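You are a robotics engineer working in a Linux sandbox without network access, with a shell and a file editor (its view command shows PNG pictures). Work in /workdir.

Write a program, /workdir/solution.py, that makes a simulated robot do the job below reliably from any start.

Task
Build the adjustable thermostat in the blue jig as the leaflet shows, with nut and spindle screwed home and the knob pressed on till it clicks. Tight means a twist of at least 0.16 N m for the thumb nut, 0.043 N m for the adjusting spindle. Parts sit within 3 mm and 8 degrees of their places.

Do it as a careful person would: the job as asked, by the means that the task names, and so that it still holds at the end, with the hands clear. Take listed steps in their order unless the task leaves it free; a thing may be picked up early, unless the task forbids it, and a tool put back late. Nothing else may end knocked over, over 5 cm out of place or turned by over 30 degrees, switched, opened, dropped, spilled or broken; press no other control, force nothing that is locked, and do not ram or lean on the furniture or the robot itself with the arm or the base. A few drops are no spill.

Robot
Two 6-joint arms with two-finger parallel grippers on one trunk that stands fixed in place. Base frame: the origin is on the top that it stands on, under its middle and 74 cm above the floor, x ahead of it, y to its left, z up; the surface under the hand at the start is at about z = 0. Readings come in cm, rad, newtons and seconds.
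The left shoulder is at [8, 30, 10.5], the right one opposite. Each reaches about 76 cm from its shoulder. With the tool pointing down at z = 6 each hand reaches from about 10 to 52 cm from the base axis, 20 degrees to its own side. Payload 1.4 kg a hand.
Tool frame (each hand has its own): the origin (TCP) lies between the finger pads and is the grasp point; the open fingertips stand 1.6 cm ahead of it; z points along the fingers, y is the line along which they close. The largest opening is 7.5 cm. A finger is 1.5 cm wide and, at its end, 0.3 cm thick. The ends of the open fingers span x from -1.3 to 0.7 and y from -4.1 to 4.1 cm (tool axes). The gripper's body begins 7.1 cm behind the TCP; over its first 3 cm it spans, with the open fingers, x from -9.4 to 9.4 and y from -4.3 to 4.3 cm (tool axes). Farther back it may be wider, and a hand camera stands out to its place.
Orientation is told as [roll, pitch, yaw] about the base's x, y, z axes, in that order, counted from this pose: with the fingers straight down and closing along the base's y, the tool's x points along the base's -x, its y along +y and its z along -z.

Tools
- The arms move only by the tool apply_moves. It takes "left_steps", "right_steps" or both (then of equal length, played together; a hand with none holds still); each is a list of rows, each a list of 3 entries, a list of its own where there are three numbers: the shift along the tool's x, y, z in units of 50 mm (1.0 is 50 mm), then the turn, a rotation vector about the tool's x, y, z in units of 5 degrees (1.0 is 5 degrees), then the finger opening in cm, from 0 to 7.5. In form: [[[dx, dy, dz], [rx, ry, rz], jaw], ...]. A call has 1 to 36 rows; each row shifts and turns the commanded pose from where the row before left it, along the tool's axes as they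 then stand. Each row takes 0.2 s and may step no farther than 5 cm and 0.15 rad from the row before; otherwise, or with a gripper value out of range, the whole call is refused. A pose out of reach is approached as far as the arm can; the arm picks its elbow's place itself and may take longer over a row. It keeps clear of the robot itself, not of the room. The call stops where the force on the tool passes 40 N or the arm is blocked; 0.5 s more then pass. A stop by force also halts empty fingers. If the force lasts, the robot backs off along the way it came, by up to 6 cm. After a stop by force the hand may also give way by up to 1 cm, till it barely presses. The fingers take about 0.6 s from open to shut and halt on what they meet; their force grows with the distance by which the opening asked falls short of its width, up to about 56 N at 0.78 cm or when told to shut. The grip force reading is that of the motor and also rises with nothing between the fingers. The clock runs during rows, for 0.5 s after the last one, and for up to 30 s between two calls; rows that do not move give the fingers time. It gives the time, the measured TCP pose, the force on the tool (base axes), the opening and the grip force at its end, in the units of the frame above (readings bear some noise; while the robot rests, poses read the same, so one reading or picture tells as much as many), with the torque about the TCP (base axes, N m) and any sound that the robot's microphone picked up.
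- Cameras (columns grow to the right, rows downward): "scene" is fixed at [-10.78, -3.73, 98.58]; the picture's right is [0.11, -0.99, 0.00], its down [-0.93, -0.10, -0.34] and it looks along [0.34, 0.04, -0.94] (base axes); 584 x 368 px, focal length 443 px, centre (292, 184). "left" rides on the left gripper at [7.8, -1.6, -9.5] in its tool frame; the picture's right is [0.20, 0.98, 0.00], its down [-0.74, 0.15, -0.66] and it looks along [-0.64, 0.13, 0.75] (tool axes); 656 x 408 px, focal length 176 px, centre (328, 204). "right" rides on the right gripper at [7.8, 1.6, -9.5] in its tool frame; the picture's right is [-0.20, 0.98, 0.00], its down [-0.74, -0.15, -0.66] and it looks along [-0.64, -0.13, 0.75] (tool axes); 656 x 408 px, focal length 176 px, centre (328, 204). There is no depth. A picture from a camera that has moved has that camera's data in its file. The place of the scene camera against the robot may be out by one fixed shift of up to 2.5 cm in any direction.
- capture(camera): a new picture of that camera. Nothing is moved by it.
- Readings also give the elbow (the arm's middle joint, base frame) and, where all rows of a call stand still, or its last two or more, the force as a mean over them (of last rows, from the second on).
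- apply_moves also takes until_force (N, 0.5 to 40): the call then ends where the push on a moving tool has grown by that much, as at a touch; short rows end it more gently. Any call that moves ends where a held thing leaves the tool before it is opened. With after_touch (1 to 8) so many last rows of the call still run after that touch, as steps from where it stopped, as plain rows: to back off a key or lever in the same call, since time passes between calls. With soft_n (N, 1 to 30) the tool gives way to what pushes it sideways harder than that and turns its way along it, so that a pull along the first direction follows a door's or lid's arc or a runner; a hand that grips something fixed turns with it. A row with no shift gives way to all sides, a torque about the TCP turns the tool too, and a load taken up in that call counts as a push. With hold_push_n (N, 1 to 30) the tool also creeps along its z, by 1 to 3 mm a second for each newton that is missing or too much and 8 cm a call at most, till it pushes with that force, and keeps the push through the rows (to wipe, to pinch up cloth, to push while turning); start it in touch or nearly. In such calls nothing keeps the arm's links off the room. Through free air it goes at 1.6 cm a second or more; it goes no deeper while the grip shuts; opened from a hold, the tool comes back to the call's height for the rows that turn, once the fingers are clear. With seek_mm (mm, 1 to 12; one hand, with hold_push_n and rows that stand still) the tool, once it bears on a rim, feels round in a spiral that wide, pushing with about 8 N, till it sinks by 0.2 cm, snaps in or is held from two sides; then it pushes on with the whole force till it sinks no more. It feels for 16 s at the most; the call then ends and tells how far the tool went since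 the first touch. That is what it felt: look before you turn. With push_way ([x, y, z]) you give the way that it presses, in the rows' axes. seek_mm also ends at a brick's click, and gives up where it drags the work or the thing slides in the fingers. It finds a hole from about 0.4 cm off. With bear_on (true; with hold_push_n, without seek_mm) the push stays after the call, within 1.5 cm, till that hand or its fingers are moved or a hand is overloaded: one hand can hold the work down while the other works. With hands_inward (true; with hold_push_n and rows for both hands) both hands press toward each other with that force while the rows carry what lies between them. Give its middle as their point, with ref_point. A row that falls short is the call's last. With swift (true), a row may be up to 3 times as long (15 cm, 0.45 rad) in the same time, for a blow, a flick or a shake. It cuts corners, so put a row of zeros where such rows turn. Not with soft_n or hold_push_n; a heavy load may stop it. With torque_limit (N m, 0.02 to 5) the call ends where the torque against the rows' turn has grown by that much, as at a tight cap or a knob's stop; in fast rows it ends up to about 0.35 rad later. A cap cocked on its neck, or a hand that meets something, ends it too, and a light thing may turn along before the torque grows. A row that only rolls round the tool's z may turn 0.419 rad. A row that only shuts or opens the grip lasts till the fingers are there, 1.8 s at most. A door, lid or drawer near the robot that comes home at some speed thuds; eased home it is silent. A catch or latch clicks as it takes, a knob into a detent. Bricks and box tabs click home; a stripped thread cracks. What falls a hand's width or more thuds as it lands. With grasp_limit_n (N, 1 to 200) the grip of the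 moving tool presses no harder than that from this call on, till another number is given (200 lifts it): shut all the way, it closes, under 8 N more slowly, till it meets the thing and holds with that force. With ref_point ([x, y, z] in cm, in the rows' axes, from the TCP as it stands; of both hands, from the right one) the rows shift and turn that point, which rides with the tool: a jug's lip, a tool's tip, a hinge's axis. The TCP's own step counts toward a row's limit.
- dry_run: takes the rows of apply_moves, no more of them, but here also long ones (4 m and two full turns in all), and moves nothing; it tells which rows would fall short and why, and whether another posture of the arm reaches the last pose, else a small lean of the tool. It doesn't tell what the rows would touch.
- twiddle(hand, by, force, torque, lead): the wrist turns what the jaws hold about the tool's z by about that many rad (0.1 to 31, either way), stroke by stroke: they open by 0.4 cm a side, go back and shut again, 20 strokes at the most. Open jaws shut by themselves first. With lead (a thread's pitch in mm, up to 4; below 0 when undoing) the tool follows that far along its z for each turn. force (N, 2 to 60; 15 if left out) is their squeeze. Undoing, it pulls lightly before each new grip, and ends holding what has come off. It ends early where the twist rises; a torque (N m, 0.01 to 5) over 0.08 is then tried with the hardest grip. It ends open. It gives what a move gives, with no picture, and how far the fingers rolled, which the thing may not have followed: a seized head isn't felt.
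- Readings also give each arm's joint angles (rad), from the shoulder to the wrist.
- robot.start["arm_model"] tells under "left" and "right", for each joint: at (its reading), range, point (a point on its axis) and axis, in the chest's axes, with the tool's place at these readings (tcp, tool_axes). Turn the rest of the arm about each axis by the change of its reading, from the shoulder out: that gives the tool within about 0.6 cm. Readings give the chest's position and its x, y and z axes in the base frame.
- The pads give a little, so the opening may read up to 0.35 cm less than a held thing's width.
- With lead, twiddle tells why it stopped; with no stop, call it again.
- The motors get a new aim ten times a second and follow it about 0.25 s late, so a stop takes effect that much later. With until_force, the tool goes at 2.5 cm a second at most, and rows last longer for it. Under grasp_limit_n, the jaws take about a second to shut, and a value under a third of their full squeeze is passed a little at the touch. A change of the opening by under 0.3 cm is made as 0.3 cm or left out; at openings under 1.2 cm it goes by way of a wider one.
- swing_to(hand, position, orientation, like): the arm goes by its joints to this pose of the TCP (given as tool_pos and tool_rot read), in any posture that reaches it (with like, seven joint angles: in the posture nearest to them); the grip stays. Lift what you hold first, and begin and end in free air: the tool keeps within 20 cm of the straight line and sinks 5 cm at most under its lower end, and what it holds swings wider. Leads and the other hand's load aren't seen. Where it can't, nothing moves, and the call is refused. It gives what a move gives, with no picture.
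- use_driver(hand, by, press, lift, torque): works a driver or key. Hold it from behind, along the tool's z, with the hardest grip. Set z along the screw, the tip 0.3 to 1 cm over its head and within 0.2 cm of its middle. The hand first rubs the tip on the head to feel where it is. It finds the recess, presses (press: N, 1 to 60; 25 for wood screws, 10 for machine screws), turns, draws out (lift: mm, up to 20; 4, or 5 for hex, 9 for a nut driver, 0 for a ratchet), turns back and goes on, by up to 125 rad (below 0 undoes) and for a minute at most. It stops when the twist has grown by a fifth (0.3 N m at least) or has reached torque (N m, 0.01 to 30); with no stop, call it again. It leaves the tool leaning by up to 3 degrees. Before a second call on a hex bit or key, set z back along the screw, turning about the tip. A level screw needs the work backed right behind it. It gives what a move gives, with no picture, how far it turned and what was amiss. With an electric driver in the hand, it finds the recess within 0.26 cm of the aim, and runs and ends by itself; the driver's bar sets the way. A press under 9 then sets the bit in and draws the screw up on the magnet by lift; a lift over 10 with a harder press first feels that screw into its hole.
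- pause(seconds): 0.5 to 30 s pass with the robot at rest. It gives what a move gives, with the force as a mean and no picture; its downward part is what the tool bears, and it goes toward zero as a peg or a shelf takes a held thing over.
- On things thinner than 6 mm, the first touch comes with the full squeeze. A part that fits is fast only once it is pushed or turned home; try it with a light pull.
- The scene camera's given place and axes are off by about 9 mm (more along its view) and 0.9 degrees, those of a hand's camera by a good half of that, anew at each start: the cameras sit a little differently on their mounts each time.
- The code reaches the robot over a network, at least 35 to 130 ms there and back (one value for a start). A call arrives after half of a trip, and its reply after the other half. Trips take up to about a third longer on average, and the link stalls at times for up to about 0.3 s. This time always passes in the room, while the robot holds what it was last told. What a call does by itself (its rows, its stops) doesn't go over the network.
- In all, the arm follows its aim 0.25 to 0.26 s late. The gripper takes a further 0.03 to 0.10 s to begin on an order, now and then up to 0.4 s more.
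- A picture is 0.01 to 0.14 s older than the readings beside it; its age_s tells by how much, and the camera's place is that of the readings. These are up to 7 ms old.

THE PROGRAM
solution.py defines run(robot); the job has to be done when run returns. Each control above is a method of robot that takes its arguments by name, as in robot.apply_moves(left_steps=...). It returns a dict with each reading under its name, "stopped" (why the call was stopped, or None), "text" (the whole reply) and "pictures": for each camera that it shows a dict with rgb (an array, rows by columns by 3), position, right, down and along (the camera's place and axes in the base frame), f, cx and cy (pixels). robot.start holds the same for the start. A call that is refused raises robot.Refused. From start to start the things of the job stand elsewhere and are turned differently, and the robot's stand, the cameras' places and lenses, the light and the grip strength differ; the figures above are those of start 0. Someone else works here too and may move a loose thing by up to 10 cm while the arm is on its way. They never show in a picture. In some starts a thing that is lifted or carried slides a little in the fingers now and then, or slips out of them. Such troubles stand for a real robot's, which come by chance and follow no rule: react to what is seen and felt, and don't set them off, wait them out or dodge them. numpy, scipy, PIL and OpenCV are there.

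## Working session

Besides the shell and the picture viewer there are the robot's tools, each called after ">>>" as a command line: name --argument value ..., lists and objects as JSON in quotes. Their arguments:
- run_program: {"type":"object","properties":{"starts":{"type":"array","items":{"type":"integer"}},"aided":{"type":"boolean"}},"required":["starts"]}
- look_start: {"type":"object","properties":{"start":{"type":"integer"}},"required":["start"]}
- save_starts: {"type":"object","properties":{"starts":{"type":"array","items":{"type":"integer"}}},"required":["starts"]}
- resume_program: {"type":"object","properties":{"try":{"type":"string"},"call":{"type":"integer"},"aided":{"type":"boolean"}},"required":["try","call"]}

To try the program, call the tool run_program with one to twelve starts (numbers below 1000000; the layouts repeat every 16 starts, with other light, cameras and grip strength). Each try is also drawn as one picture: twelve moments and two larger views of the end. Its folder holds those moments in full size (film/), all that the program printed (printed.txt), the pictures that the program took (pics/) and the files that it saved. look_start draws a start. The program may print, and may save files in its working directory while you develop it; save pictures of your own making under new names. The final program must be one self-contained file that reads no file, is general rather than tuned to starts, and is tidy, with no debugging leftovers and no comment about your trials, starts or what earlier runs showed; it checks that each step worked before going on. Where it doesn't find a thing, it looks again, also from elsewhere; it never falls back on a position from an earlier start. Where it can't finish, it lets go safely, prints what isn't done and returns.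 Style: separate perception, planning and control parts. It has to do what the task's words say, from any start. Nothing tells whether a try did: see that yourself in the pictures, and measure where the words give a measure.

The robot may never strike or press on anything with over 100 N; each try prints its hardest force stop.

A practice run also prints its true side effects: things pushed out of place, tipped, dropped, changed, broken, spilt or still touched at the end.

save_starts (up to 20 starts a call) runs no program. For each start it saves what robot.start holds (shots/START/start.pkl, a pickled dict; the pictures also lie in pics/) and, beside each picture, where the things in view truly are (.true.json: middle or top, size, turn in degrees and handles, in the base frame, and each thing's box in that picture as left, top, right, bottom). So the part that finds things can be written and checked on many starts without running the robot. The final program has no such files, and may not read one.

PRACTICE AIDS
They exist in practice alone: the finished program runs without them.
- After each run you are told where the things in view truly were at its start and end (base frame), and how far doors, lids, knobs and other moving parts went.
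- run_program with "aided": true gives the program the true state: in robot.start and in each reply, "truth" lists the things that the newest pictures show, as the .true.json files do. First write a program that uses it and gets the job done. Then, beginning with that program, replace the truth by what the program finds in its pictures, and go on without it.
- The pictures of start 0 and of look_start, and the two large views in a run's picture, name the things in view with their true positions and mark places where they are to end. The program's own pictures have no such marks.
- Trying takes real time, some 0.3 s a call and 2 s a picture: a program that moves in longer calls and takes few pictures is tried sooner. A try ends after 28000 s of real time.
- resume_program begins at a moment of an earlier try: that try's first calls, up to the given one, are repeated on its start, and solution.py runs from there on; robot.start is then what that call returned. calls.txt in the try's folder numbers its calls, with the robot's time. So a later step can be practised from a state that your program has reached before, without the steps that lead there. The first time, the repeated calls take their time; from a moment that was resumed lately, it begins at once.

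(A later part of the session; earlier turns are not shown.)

```bash
cd /workdir && wc -l src/*.py && cat ed.py && cat harness.py
```

```text
   300 src/a_geometry.py
    91 src/b_models.py
   384 src/c_fit.py
   294 src/d_find.py
    74 src/e_kinematics.py
   268 src/f_arm.py
   137 src/g_scene.py
   256 src/h_plan.py
   421 src/i_job.py
  2225 total
def sub(path,a,b):
    s=open(path).read(); assert s.count(a)==1,(path,a,s.count(a)); open(path,'w').write(s.replace(a,b))
def between(path,a,b,new):
    s=open(path).read(); i=s.index(a); j=s.index(b,i) if b else len(s); open(path,'w').write(s[:i]+new+s[j:])
A,B,C,D,E_,F,G,H,I=('src/'+n+'.py' for n in 'a_geometry b_models c_fit d_find e_kinematics f_arm g_scene h_plan i_job'.split())
"""Development only: logging, overlays, checkpoints."""
import sys,os,pickle,time,json,glob,traceback
sys.path[:0]=['/workdir/src','/workdir']
import i_job
from i_job import *
np.set_printoptions(precision=2,suppress=True,linewidth=200)
T0=time.time()
class Proxy:
    def __init__(s,robot,calls=0): s.__dict__.update(robot=robot,calls=calls,start=robot.start,Refused=robot.Refused,truth={},last=robot.start); s.note(robot.start)
    def note(s,r):
        tr=r.get('truth') or []
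        if isinstance(tr,dict): tr=tr.get('things',[])
        s.now=tr
        for t in tr:
            k=(t['name'],)+(tuple(np.round(t['centre'][:2])) if 'spacer' in t['name'] else ()); s.truth[k]=t
    def __getattr__(s,name):
        f=getattr(s.robot,name)
        def g(**k):
            s.calls+=1; r=f(**k); s.note(r)
            if 'time' in r: s.last=r
            if name not in('capture','dry_run'):
                if r.get('stopped') or any(w in r['text'].lower() for w in ('short','click','crack','thud','sound','hear')):
                    log('TEXT',name,r.get('stopped'),[l for l in r['text'].split('\n') if l and not l.startswith(('left_','right_','chest','time'))],[k for k in r if k not in s.start and k!='truth'])
            return r
        return g
ROBOT=[None]; LOG=[None]
def log(*a,loud=False):
    if LOG[0] is None: LOG[0]=open('log.txt','w')
    r=ROBOT[0]; line=f"[{r.calls if r else 0} {time.time()-T0:.0f}s] "+' '.join(f'{x:.2f}' if isinstance(x,float) else str(x) for x in a)
    print(line,file=LOG[0],flush=True)
    if loud: print(line)
SH={**{k:v for k,v in SHAPES.items()},'f0':FINGERS[0],'f1':FINGERS[1]}; SHID={id(v):k for k,v in SH.items()}
class P(pickle.Pickler):
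    def persistent_id(s,o):
        if isinstance(o,Proxy): return 'robot'
        if isinstance(o,Shape): return SHID.get(id(o))
class U(pickle.Unpickler):
    def persistent_load(s,k): return ROBOT[0] if k=='robot' else SH[k]
def save(name,o):
    with open(name,'wb') as f: P(f).dump(o)
def load(name):
    with open(name,'rb') as f: return U(f).load()
def overlay(c,focus=None,s=3,half=(75,60),dots=True):
    v=c.view; im=cv2.resize(v.rgb[:,:,::-1].astype('u1'),None,fx=s,fy=s,interpolation=cv2.INTER_CUBIC)
    if dots:
      for p,o,k,cl,u in zip(c.pixels,c.offsets,c.contrast,c.clear,c.usable):
        if not u: continue
        col=(0,255,0) if (abs(o)<.8 and k>9) else (0,0,255)
        if not cl: col=(255,255,0) if col[1] else (255,0,255)
        cv2.circle(im,tuple(int(x) for x in ((p+.5)*s*16-8)),9,col,-1,cv2.LINE_AA,4)
    if focus is not None:
        x,y=np.clip(v.project(focus)[0],half,v.size-half).astype(int); im=im[(y-half[1])*s:(y+half[1])*s,(x-half[0])*s:(x+half[0])*s]
    return np.ascontiguousarray(im[::-1,::-1])
FOCUS=[None]; N=[0]
def wrap_method(cls,name,after=None,before=None):
    f=getattr(cls,name)
    def g(self,*a,**k):
        if before: before(self,*a,**k)
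        t=time.time(); r=f(self,*a,**k)
        if after: after(self,r,time.time()-t,*a,**k)
        return r
    setattr(cls,name,g)
def sig(b,f): return np.sqrt(np.diag(b.of(f)))*[10,10,10,1e3,1e3,1e3]
MM=np.array([10,10,10,1e3,1e3,1e3])
def V(t): return '['+' '.join(f'{x:.1f}' for x in t[:3])+'|'+' '.join(f'{x:.0f}' for x in t[3:])+']'
def after_fit(s,fit,dt,views,*a,**k):
    N[0]+=1; p=FOCUS[0] if FOCUS[0] in s.parts else None; os.makedirs('dbg',exist_ok=True)
    ims=[overlay(c,p.middle,4) if p else overlay(c,None,2) for c in fit.contours]
    im=np.hstack(ims); cv2.putText(im,f'{N[0]} {p.name if p else ""}',(4,16),0,.6,(0,255,255),1); cv2.imwrite(f'dbg/{N[0]:04d}.jpg',im,[1,88])
    txt=' '.join(f'{b.name[:5]}={fit.match(b):.2f}/{fit.seen(b):.0f}' for b in ([p,s.fixtures['jig']] if p else list(s.fixtures.values())) if fit.seen(b))
    hands=' '.join(a.side[0]+V(fit.moved[a.hand]*MM) for a in s.rig.arms if a.hand in fit.moved)
    log(f'  look{N[0]}',txt,hands,*(['part',V(fit.moved[p]*MM),'sig',V(sig(s.belief,p))] if p in fit.moved else []))
def before_fit(s,views,*a,**k):
    if CFG.get('keep'):
        os.makedirs('dbg',exist_ok=True)
        for v in views: v.__dict__.pop('tints',None)
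        save(f'dbg/{N[0]+1:04d}.pkl',(s,views,FOCUS[0]))
CFG={}
def instrument():
    wrap_method(Scene,'fit',after_fit,before_fit)
    wrap_method(Scene,'fit_fingers',lambda s,r,dt,arm:log('fingers',arm.side,arm.gap,r,arm.camera.local[:3,3],sig(s.belief,arm.camera).round(1)))
    st={}
    wrap_method(Arm,'settle',lambda s,r,dt,frame,goal,tol,*a:log('  settle',r,ROBOT[0].calls-st['n'],V(st['m']),'->',V(miss_of(frame,goal)*MM)),lambda s,frame,goal,*a:st.update(n=ROBOT[0].calls,m=miss_of(frame,goal)*MM))
    wrap_method(Arm,'shut',lambda s,r,dt,f:log('shut',s.gap,ROBOT[0].last[s.side+'_grasp_force']))
    wrap_method(Planner,'route',lambda s,r,dt,arm,goal,*a:log('route',arm.side,len(r or ''),f'{dt:.1f}s',arm.hand_pose(goal)[:3,3].round(1)))
    wrap_method(Planner,'viewpoint',lambda s,r,dt,arm,target,*a,**k:log('viewpoint',arm.side,f'{dt:.1f}s',target.mean(0),None if r is None else (arm.hand_pose(r[-1])@arm.camera.local)[:3,3]-target.mean(0)))
    def tr(s,r,dt,part,start,*a,**k):
        log('transfer',part.name,start[:3,3],f'{dt:.1f}s',*([None] if r is None else [r.merit,r.arm.side,'contact',carry(r.hold,[0,0,TIP]),'toolz',(start@r.hold)[:3,2],'toolx',(start@r.hold)[:3,0],(r.goal@r.hold)[:3,0]]))
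    wrap_method(Planner,'transfer',tr)
    wrap_method(Arm,'objection',lambda s,r,dt,p:r and log('objection',len(p),r[:230]))
    def pl(s,r,dt,step,**k):
        if not CFG.get('pulses'): return
        I=lambda v:' '.join(f'{x*1e3:5.1f}' for x in v); l=ROBOT[0].last
        log('      pulse',I(step),'|',I(s.q-st['q']),'| dz',I(s.dead_zone[(step>0).astype(int),np.arange(6)]/DEAD_ZONE/1e3),l[s.side+'_ft_force'])
    wrap_method(Arm,'_pulse',pl,lambda s,step:st.update(q=s.q.copy()))
    wrap_method(Job,'pick',lambda s,r,dt,part,way:log('PICKED',part.name,way.arm.side,way.arm.gap,near_truth(part)),lambda s,part,*a,**k:FOCUS.__setitem__(0,part))
    wrap_method(Scene,'_refit',lambda s,r,dt,views,before,fit,sus,doubt,wit:log('REFIT',[f.name for f in sus],fit.match(*wit),'->',r.match(*wit),*[V(r.moved[f]*MM) for f in sus if f in r.moved]))
    def idn(s,r,dt,stills,name,*a):
        log('IDENT',name,len(stills),f'{dt:.1f}s',[f'{g.score:.2f}' for g in st['g'][:3]],len(r[1]),*([r[0].place,f'{np.degrees(yaw_of(r[0].world)):.0f}/{np.degrees(tilt_of(r[0].world)):.0f}',near_truth(r[0],True)] if r[0] else [None]))
    wrap_method(Scene,'identify',idn)
    import g_scene; gp=g_scene.guess_part
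    def gp2(*a): st['g']=gp(*a); return st['g']
    g_scene.guess_part=gp2
    def fs(s,r,dt,views):
        log('SCENERY',r,f'{dt:.1f}s',{n:f.place[:2] for n,f in s.fixtures.items()},[(l.place[:2],int(np.degrees(yaw_of(l.world)))) for l in s.leaflets])
    wrap_method(Scene,'find_scenery',fs,lambda s,views:save('scenery.pkl',(s,views)))
    def ns(s,r,dt,stills):
        out=[]
        for x in stills:
            x=copy.copy(x); x.__dict__.pop('tints'); x.__dict__.pop('untold'); out.append(x)
        save('stills.pkl',(s,out,ROBOT[0].truth))
    wrap_method(Scene,'note_strangers',ns)
    def fp(s,r,dt,part,step):
        if r: log('SEATED',part.name,f'match {r.match(part):.2f}/{r.seen(part):.0f}',V(twist_between(s.on_guide(step,step.seat),part.world)*MM),f'h {s.height_of(part):.2f} tilt {np.degrees(tilt_of(part.world)):.1f}',near_truth(part))
    wrap_method(Job,'fit_part',fp)
    wrap_method(Job,'wind',lambda s,r,dt,arm,th,c,idle,stride:log('WIND',r,stride,f'h {s.height_of(s.stack[-1]):.2f}',st.pop('tw'),near_truth(s.stack[-1])),lambda *a:st.update(tw=[]))
    wrap_method(Arm,'trace',lambda s,r,dt,c:st.get('tw',[]).append(r))
    wrap_method(Arm,'push',lambda s,r,dt,p,f,q:log('PUSH',f,ROBOT[0].last[s.side+'_ft_force'],s.load.place,near_truth(s.load)))
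    def co(s,r,dt,step):
        log('DONE',step.name,near_truth(s.stack[-1]),near_truth(s.stack[0])); checkpoint(s,len(s.stack))
    wrap_method(Job,'carry_out',co)
    wrap_method(Job,'take_stock',lambda s,r,dt:checkpoint(s,0))
    wrap_method(Job,'recover',None,lambda s,part:(log('RECOVER',sys.exc_info()[1],near_truth(part)),checkpoint(s,f'r{ROBOT[0].calls}')))
def near_truth(part,all=False):
    r=ROBOT[0]; ts=[t for t in (r.truth.values() if all else r.now) if NAMES.get(t['name'])==part.name]
    if not ts: return 'unseen'
    t=min(ts,key=lambda t:np.linalg.norm(part.middle-t['centre'])); return f"T{t['centre']} {t['yaw']:.0f}/{t['tilt']:.0f} z{t['foot_top_z']}"
NAMES={'thermostat bracket':'bracket','bimetal strip':'bimetal','ceramic push pin':'pin','ceramic spacer':'spacer','copper contact blade':'copper','brass contact blade':'brass','steel bridge':'bridge','washer':'washer','red stop ring':'ring','thumb nut':'nut','adjusting spindle':'spindle','black knob':'knob','square ceramic tube':'tube'}
def truth_pose(t):
    n=NAMES[t['name']]; c=np.array(t['centre'],float); y=np.radians(t['yaw'])
    if n=='spindle' and t['tilt']>45: return pose([c[0],c[1],.9],y)@pose(rotation=[0,-np.pi/2,0])@pose([0,0,-2.34])
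    return pose([c[0],c[1],1.4 if n=='brass' and t['foot_top_z'][0]>.5 else t['foot_top_z'][0]],y)@pose([-SHAPES[n].middle[0],0,0])
def start(robot,**cfg):
    CFG.update(cfg); instrument(); ROBOT[0]=Proxy(robot); return ROBOT[0]
def checkpoint(job,name):
    save(f'ck_{name}.pkl',(job,ROBOT[0].calls,ROBOT[0].truth)); log('CHECKPOINT',name,'call',ROBOT[0].calls)
def resume(path):
    job,ROBOT[0].__dict__['calls'],ROBOT[0].__dict__['truth']=load(path); return job
def add_truth_parts(job,truth):
    jig=job.scene.fixtures['jig']; p=jig.place
    true=np.array([27.5 if p[0]>25 else 22.5,np.round((p[1]-1)/5)*5+1,0]); fix=jig.world@inverse(pose(true,-np.pi/2))
    for t in truth.values():
        if t['name'] in NAMES:
            part=job.scene.add_part(NAMES[t['name']],fix@truth_pose(t))
    return fix
def tell(r,side):
    log('REPLY',{k.replace(side+'_',''):v for k,v in r.items() if (k.startswith(side) and 'elbow' not in k) or k in('stopped','time','sound')})
    log('TEXT',' / '.join(l for l in r['text'].split('\n') if not l.startswith(('left_','right_','chest','time')))[:900])
def truths(job,*names):
    r=ROBOT[0]; log('TRUTH',[(NAMES[t['name']],t['centre'],t['yaw'],t['tilt'],t['foot_top_z']) for t in r.now if NAMES.get(t['name']) in names])
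```

```bash
cd /workdir && cat src/i_job.py
```

```text
from h_plan import *
# =============================================================================
# Planning: the job, step by step
# =============================================================================

# Each part goes over or into the mouth of a guide.  Heights count from the bracket's foot: that of the
# part's seat, that at which it is let go, and that at which it is clear of everything.
Step = collections.namedtuple("Step", "name guide mouth seat release clear")
STUD, SLEEVE, SHAFT = (STUD_X, 0, STUD_TOP), (0, 0, 2.08), (0, 0, 4.68)
STEPS = (Step("bracket", "jig", (0, 0, 2.19), 0.0, 0.0, 0.3),
         Step("bimetal", "bracket", STUD, 0.5, 0.9, 4.2),
         Step("pin", "bimetal", (CUP_X, 0, CUP_TOP), 0.65, 0.75, 2.8),
         Step("tube", "bracket", STUD, 0.62, 1.4, 4.2),
         Step("spacer", "tube", SLEEVE, 0.62, 1.5, 4.2),
         Step("copper", "tube", SLEEVE, 1.24, 1.6, 4.2),
         Step("spacer", "tube", SLEEVE, 1.36, 1.85, 4.2),
         Step("brass", "tube", SLEEVE, 1.98, 2.28, 4.2),
         Step("spacer", "tube", SLEEVE, 2.1, 2.28, 4.2),
         Step("bridge", "bracket", STUD, 2.75, 2.9, 4.2),
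         Step("washer", "bracket", STUD, 2.94, 3.4, 4.2),
         Step("nut", "bracket", STUD, 3.58, 3.7, 4.2),
         Step("spindle", "bridge", (BUSH_X, 0, BUSH_TOP), 3.0, 3.05, 4.3),
         Step("ring", "spindle", SHAFT, 5.45, 6.05, 7.2),
         Step("knob", "spindle", SHAFT, 5.87, 6.7, 7.2))

# A thread's pitch, the height of its part when home, that of the fingertips over the part's foot, the grip,
# and the twist in N m to be read.  The grip slips before the thread can strip.
Thread = collections.namedtuple("Thread", "pitch home bite grip twist")
THREADS = {"nut": Thread(0.08, 3.1, 0.5, 40.0, 0.25), "spindle": Thread(0.1, 2.48, 2.22, 26.0, 0.08)}
HOLD_DOWN = 6.0      # keeps the bracket in its pocket against the twist

OVERVIEWS = np.array([(0.45, -0.44, 1.33, 1.39, np.pi / 2, 1.72), (0.18, -0.37, 1.89, 1.42, np.pi / 2, 0.63),
                      (0.14, -0.53, 1.92, 1.39, np.pi / 2, -1.0), (-0.5, -0.44, 1.5, 1.39, np.pi / 2, 0.0)])
GRIP_FORCE = 20.0
ROUGH = np.array([0.12, 0.12, 0.15, 0.03, 0.03, 0.03])
GRIPPING = np.array([0.06, 0.03, 0.05, 0.015, 0.025, 0.025])


class Job:
    def __init__(self, robot):
        self.scene = Scene(robot)
        self.rig, self.belief, self.planner = self.scene.rig, self.scene.belief, Planner(self.scene)
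        self.stack = []

    # ---- getting about ----

    def go(self, arm, posture):
        for _ in range(3):
            route = self.planner.route(arm, posture)
            with contextlib.suppress(Balk):
                if route:
                    return arm.glide(route)
        raise Setback(f"there is no clear way for the {arm.side} arm")

    def park(self, arm):
        if np.abs(arm.q - PARKED).max() > 0.1:
            self.go(arm, PARKED)

    def go_over(self, arm, hand, heights):
        """Takes the hand to the first of these heights over the pose that is in easy reach."""
        postures, margins = arm.posture(np.array([raised(hand, height) for height in heights]))
        self.go(arm, postures[np.argmax(np.minimum(margins, 0.06))])

    def go_and_see(self, arm, sights, distances, elevations, **wishes):
        """Takes the arm's camera to where it sees these points, if it can."""
        for _ in range(2):
            route = self.planner.viewpoint(arm, sights, distances, elevations, **wishes)
            with contextlib.suppress(Balk):
                if route:
                    arm.glide(route)
                    return True
        return False

    def rise(self, arm, height):
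        """Lifts the hand straight up, at first in fine steps."""
        start = arm.hand.world
        for lift in (0.35, 0.8):
            arm.settle(arm.hand, raised(start, lift), np.array([0.06, 0.06, 0.2, 0.03, 0.03, 0.03]), 2)
        postures, margins = arm.posture(np.array([raised(start, lift) for lift in np.linspace(0.8, height, 6)]))
        arm.glide([arm.q + postures[max(0, (margins > 0.04).sum() - 1)] - postures[0]], pace=1.0)

    def servo(self, arm, frame, goal, tolerance, watchers, tries=4):
        """Moves and looks in turn till the frame is seen to be at the goal."""
        for _ in range(tries):
            arm.settle(frame, goal(), tolerance)
            self.scene.look(*watchers)
            if (np.abs(miss_of(frame, goal())) < 1.4 * tolerance).all():
                return True
        return False

    # ---- getting to know the table ----

    def set_up(self):
        for arm in self.rig.arms:
            arm.relax()
            arm.glide([arm.q - 0.35 * np.eye(6)[1], PARKED])
            for gap in (MAX_GAP, 3.0, 0.0):
                arm.open(gap)
                self.scene.fit_fingers(arm)
        views = []
        for swing in (0.0, -0.2, 0.15):
            for arm in self.rig.arms:
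                for posture in OVERVIEWS:
                    arm.glide([posture + swing * np.eye(6)[0]])
                    views.append(self.scene.keep_view(arm))
                arm.glide([PARKED])
            if self.scene.find_scenery(views):
                return
        raise Setback("the jig, the board and the rack are not to be seen")

    def open_table(self):
        """The cells in which a part may lie within reach."""
        feet = [arm.foot for arm in self.rig.arms]
        in_reach = np.any([around(foot.place, 54.0) for foot in feet], axis=0)
        standing = footprint([*feet, self.scene.trunk, *self.scene.leaflets])
        return in_reach & (CELLS[..., 0] > -3) & (CELLS[..., 0] < FAR_EDGE) & ~standing

    def survey(self, area, sharpness, distances):
        """Takes stills till they show the area with so many pixels to the cm, as far as the arms get."""
        stills, points, lacking = [], at_level(CELLS, 1.0), area.copy()
        (left, right), across, few = self.rig.arms, CELLS[..., 1], min(10 / CELL ** 2, 0.2 * area.sum())
        for arm, share in ((left, across > -4), (right, across < 12), (left, across > -12)):
            while (lacking & share).any():
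                crowd = cv2.GaussianBlur(np.float32(lacking & share), (0, 0), 5 / CELL) * (lacking & share)
                middle = CELLS[np.unravel_index(crowd.argmax(), crowd.shape)]
                sights = points[lacking & around(middle, 12.0)]
                if len(sights) <= few:
                    break
                share = share & ~around(middle, 6.0)
                self.park(self.rig.other(arm))
                if self.go_and_see(arm, sights[::len(sights) // 40 + 1], distances, (0.9, 1.4)):
                    stills.append(self.scene.still(arm))
                    lacking &= stills[-1].sample(points)[1] < sharpness
        return stills

    def find_parts(self, names, area, attitudes):
        """Looks for these parts in the area, and more closely where it is in doubt."""
        for arm in self.rig.arms:
            self.park(arm)
        known = self.scene.to_strangers
        self.scene.to_strangers = known * ~area
        stills = self.survey(area, 6.0, (18, 27))
        self.scene.to_strangers = known
        for tries_left in (2, 1, 0):
            results = [(name, *self.scene.identify(stills, name, attitudes(name), area))
                       for name in sorted(names, key=BY_SIZE.index)]
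            if not self.stack and len(names) > 1:
                self.scene.note_strangers(stills)
            names = [name for name, _, doubts in results if doubts and tries_left]
            for name, part, doubts in results if tries_left else ():
                for where in doubts:
                    stills += self.survey(around(carry(where, SHAPES[name].middle), 2.0), 8.0, (13, 18))
            for _, part, doubts in results:
                if part and doubts and tries_left:
                    self.scene.parts.remove(part)

    def take_stock(self):
        area = self.open_table() & around(self.scene.fixtures["jig"].place - (0, 8, 0), 40.0)
        self.find_parts([step.name for step in STEPS], area, lambda name: ["lying" if name == "spindle" else "upright"])

    def loose(self, name):
        return next((part for part in self.scene.parts if part.name == name and part not in self.stack), None)

    def search(self, name, last_seen):
        """Finds a part that has gone astray: first where it was last, then all over the table."""
        count = len(self.scene.parts)
        for radius in (13.0, 100.0):
            self.find_parts([name], self.open_table() & around(last_seen, radius), attitudes_of)
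            if len(self.scene.parts) > count:
                return self.scene.parts[-1]
        raise Setback(f"the {name} is nowhere to be seen")

    # ---- places in the thermostat ----

    def guide(self, step):
        return next(thing for thing in (self.scene.fixtures["jig"], *self.stack) if thing.name == step.guide)

    @property
    def foot(self):
        """The pose of the bracket, or of its place in the jig."""
        return self.stack[0].world if self.stack else self.scene.fixtures["jig"].world @ pose(JIG_FLOOR * UP)

    def mouth(self, step):
        """Where the guide's mouth is, in the bracket's axes."""
        return carry(inverse(self.foot) @ self.guide(step).world, step.mouth)

    def on_guide(self, step, height, aligned=False):
        """The pose of the step's part at this height; `aligned` turns it like the square tube."""
        yaw = wrap(yaw_of(inverse(self.foot) @ self.guide(step).world), np.pi / 2) if step.guide == "tube" else 0.0
        return self.foot @ pose((*self.mouth(step)[:2], height), yaw * aligned)

    def height_of(self, part):
        return carry(inverse(self.foot), part.place)[2]

    # ---- handling ----

    def pick(self, part, way):
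        arm, tip = way.arm, Frame(pose(TIP * UP), way.arm.hand)
        self.park(self.rig.other(arm))
        arm.open(way.width + SPARE_GAP)
        self.go_over(arm, part.world @ way.hold, (4.0, 3.0, 2.0))
        self.belief.widen(part, spread((0.1, 0.1, 0), 0), np.eye(3))
        if self.scene.shown(self.scene.look(arm), part) < 0.45:
            raise Setback(f"the {part.name} is not where it was")
        for height, tolerance in ((1.6, ROUGH), (0.7, ROUGH * [1, 0.5, 1, 1, 1, 1]), (0.0, GRIPPING)):
            self.servo(arm, tip, lambda: raised(part.world @ way.hold @ tip.local, height), tolerance, [arm], 3)
        arm.shut(GRIP_FORCE)
        if abs(arm.gap - way.width + 0.1) > 0.3:
            raise Setback(f"the fingers missed the {part.name}")
        self.take(arm, part, way.hold)
        self.scene.look(arm)
        self.rise(arm, 3.0)

    def take(self, arm, part, hold):
        """Notes that the part is in the hand, which has squared it up between the pads."""
        twist = twist_between(hold, inverse(part.world) @ arm.hand.world) * [1, 0, 1, 1, 1, 0]
        part.parent, part.local, arm.load = arm.hand, inverse(hold @ pose(twist[:3], twist[3:])), part
        self.belief.reset(part, spread((0.08, 0.02, 0.06), (0.03, 0.03, 0.015)), arm.hand.world[:3, :3])

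    def check_load(self, arm, watchers):
        """Measures anew how the load sits in the fingers."""
        self.belief.widen(arm.load, spread((0.1, 0.01, 0.1), (0.02, 0.05, 0.01)), arm.hand.world[:3, :3])
        if self.scene.shown(self.scene.look(*watchers), arm.load) < 0.3 or arm.gap < 0.1:
            raise Setback(f"the {arm.load.name} is not in the fingers as it was")

    def set_down(self, arm, goal):
        """Lays the load on the table."""
        part = arm.load
        self.go_over(arm, goal @ inverse(part.local), (3.0, 2.0))
        self.check_load(arm, [arm])
        for height in (0.8, 0.05):
            self.servo(arm, part, lambda: raised(goal, height), ROUGH * [2, 2, 0.6, 1.5, 1.5, 3], [arm], 2)
        self.let_go(arm, raised(part.world, goal[2, 3] - part.place[2]), 0.15)
        self.rise(arm, 3.0 + part.shape.box[1, 2] / 2)
        self.scene.look(arm)

    def let_go(self, arm, where, doubt, parent=None):
        arm.open(arm.gap + 0.7)
        self.scene.rest(arm.load, where, doubt, doubt, parent)
        self.belief.widen(arm.load, spread((0, 0, 0.05), (0.02, 0.02, 0)))
        arm.load = None

    def watch(self, arm, sights, hands):
        """Brings the other hand's camera to where it sees these points from the side, while the arm works."""
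        other, along = self.rig.other(arm), unit((arm.camera.place - sights.mean(0)) * [1, 1, 0])
        watching = self.go_and_see(other, sights, (10, 22), (0.15, 0.9), company=hands,
                                   merit=lambda towards: -0.8 * (towards @ along) ** 2 - 0.4 * towards[:, 2])
        return [arm, other] if watching else [arm]

    def loosen(self, part):
        """Allows for what a touch may have shifted."""
        self.belief.widen(part, spread(0.02, 0.01))
        for thing in self.stack:
            play = 0.03 if thing.name == "tube" else 0.005
            self.belief.widen(thing, spread((0.015, 0.015, 0.004), (0.006, 0.004, play * (thing.name not in ROUND))))

    def thread_on(self, arm, step, spin):
        """Brings the load over the guide and down along it; gives the arms that watch."""
        part, entry = arm.load, self.mouth(step)[2]

        def goal(height, aligned=True):
            return self.on_guide(step, height, aligned) @ spin

        def hand_at(height):
            return goal(height) @ inverse(part.local)
        self.go_over(arm, hand_at(step.clear), (2.5, 1.8, 1.2))
        rim = carry(self.on_guide(step, entry), [(0.5 * np.cos(a), 0.5 * np.sin(a), z) for a in QUARTERS for z in (-0.3, 0.3)])
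        sights = np.vstack([rim, carry(goal(entry + 0.2), part.shape.edges[::len(part.shape.edges) // 12, :3])])
        watchers = self.watch(arm, sights, [hand_at(entry + 0.2), hand_at(step.release)])
        self.check_load(arm, watchers)
        yaw = 0.1 if part.name in ROUND else {"bracket": 0.007, "bridge": 0.012}.get(part.name, 0.025)
        fine, loose = np.array([0.025, 0.025, 0.08, 0.03, 0.03, yaw]), np.array([0.06, 0.06, 0.1, 0.04, 0.04, 1.5 * yaw])
        for height in np.arange(step.clear + 0.4, entry + 0.5, -0.9):
            self.servo(arm, part, lambda: goal(height), loose, watchers, 2)
        rest = entry - 0.3 - step.release
        heights = np.linspace(entry - 0.3, step.release, int(rest / 0.9 + 1.8)) if rest > 0.15 else [step.release]
        for _ in range(4):
            self.servo(arm, part, lambda: goal(entry + 0.18), fine, watchers, 6)
            for height in heights:
                tolerance = np.r_[fine[:2] * (1.4 if height > entry - 0.5 else 2.4), loose[2:]]
                arm.settle(part, goal(height, height > step.release), tolerance, 4)
                self.loosen(part)
                self.scene.look(*watchers)
                if self.height_of(part) > max(height + 0.2, entry - 0.12):
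                    break
            else:
                return watchers
            self.check_load(arm, watchers)
        raise Setback(f"the {part.name} does not go onto the {step.guide}")

    def press_home(self, arm, step, spin, watchers):
        """Pushes the knob on, harder and harder till it clicks."""
        part = arm.load
        arm.shut(200.0)
        for force in (3, 6, 9, 12, 15, 18, 21, 24, 27, 30):
            hand = self.on_guide(step, self.height_of(part) - 0.05) @ spin @ inverse(part.local)
            heard = arm.push(part.place, force, arm.posture(hand)[0])
            self.loosen(part)
            self.scene.look(*watchers)
            if "click" in heard:
                return arm.relax()
        arm.relax()
        raise Setback(f"the {part.name} does not click")

    def wind(self, arm, thread, commands, idle, stride):
        """Turns the grip along the commands, till the twist has twice been well over the idle readings."""
        taut, row = 0, 1
        while row < len(commands) and taut < 2:
            rows = commands[row:row + stride]
            twist, row = arm.trace(rows), row + stride
            rise = twist - np.median(idle) if idle else 0.0
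            taut = taut + 1 if rise > thread.twist else 0
            if rise > 0.5 * thread.twist:
                stride = 1
            else:
                idle.append(twist)
        return taut == 2

    def screw_home(self, part, step):
        thread, width = THREADS[part.name], CONTACTS[part.name][0][3]

        def hand(lift=0.0):
            return self.on_guide(step, self.height_of(part) + thread.bite + TIP + lift) @ pose(rotation=TOOL_DOWN)
        arm, turns = self.planner.stroke(hand())
        tip, top, idle = Frame(pose(TIP * UP), arm.hand), part.shape.box[1, 2] - thread.bite, []
        self.park(self.rig.other(arm))
        arm.open(width + 1.2)
        self.go_over(arm, hand() @ turns[0], top + np.array([2.0, 1.5, 1.0]))
        for lift in np.arange(top + 0.5, 0.5, -1.0):
            self.servo(arm, tip, lambda: hand(lift) @ turns[0] @ tip.local, ROUGH, [arm], 2)
        for _ in range(20):
            self.servo(arm, tip, lambda: hand() @ turns[0] @ tip.local, GRIPPING * [1, 1.3, 2, 1.7, 1, 4], [arm])
            to_go = self.height_of(part) - thread.home
            arm.shut(thread.grip)
            sinks = np.linspace(0, 0.6 * thread.pitch, len(turns))
            postures = arm.posture(np.array([hand(-sink) @ turned for sink, turned in zip(sinks, turns)]))[0]
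            commands = arm.led(postures) + arm.yielding(postures, part.place, HOLD_DOWN)
            tight = self.wind(arm, thread, commands, idle, 2 if to_go < 0.16 else 4 if to_go < 0.3 else 8)
            arm.trace([arm.q - SAG])
            arm.open(width + 1.2)
            self.scene.rest(part, self.on_guide(step, thread.home + max(to_go - 0.4 * thread.pitch, -0.05)), 0.03, 0, self.stack[0])
            self.belief.widen(part, spread((0, 0, 0.1), (0.02, 0.02, 0)))
            self.loosen(part)
            self.scene.look(arm)
            if tight and self.height_of(part) < thread.home + 0.2:
                return self.rise(arm, top + 1.5)
            row = np.abs(postures[:, 5] - arm.q[5]).argmin()
            arm.trace(arm.led(arm.posture(hand(0.1) @ turns[max(row, 1)::-1])[0]))
            arm.relax()
            self.scene.look(arm)
        raise Setback(f"the {part.name} does not come tight")

    # ---- the steps ----

    def fit_part(self, part, step):
        """Takes the part to its seat, by way of the table if one grip will not do."""
        rise = step.clear + 1.0 - step.release
        way = self.planner.transfer(part, part.world, self.on_guide(step, step.release), rise)
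        if not way:
            way = self.planner.relay(part, self.on_guide(step, step.release), rise)
            if not way:
                raise Setback(f"no grip takes the {part.name} to its seat")
            self.pick(part, way)
            self.set_down(way.arm, way.goal)
            return
        arm, spin = way.arm, inverse(self.on_guide(step, step.release)) @ way.goal
        self.pick(part, way)
        watchers = self.thread_on(arm, step, spin)
        if step.name == "knob":
            self.press_home(arm, step, spin, watchers)
        self.let_go(arm, self.on_guide(step, step.seat) @ spin, 0.04, self.stack[0] if self.stack else self.scene.fixtures["jig"])
        self.rise(arm, step.clear + 1.5 - step.release)
        fit = self.scene.look(*watchers)
        self.stack.append(part)
        return fit

    def recover(self, part):
        """Frees the hands after a setback, and finds out where the part is now."""
        for arm in self.rig.arms:
            if arm.load and arm.gap > 0.15:
                self.rise(arm, 4.5)
                spot = next(self.planner.free_spots(part, "upright", part.place))
                self.set_down(arm, pose((*spot[:2, 3], 0), yaw_of(part.world)))
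            elif arm.hand.place[2] < 14:
                arm.load = None
                arm.open(arm.gap + 0.7)
                self.rise(arm, 4.5)
            arm.load = None
        self.scene.parts.remove(part)
        return self.search(part.name, part.place)

    def carry_out(self, step):
        part, count = self.loose(step.name) or self.search(step.name, self.foot[:3, 3]), len(self.stack)
        for _ in range(5):
            try:
                self.fit_part(part, step)
            except Setback as setback:
                print(f"Trying the {step.name} again: {setback}.")
                part = self.recover(part)
            if len(self.stack) > count:
                return self.screw_home(part, step) if step.name in THREADS else None
        raise Setback(f"the {step.name} could not be fitted")

    def withdraw(self):
        for arm in self.rig.arms:
            with contextlib.suppress(Setback):
                self.park(arm)


def run(robot):
    job, steps = Job(robot), list(STEPS)
    try:
        job.set_up()
        job.take_stock()
        while steps:
            job.carry_out(steps[0])
            steps.pop(0)
        print("The thermostat is built.")
    except Setback as setback:
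        print(f"Stopped, as {setback}. Not done: {', '.join(step.name for step in steps)}.")
    job.withdraw()
```

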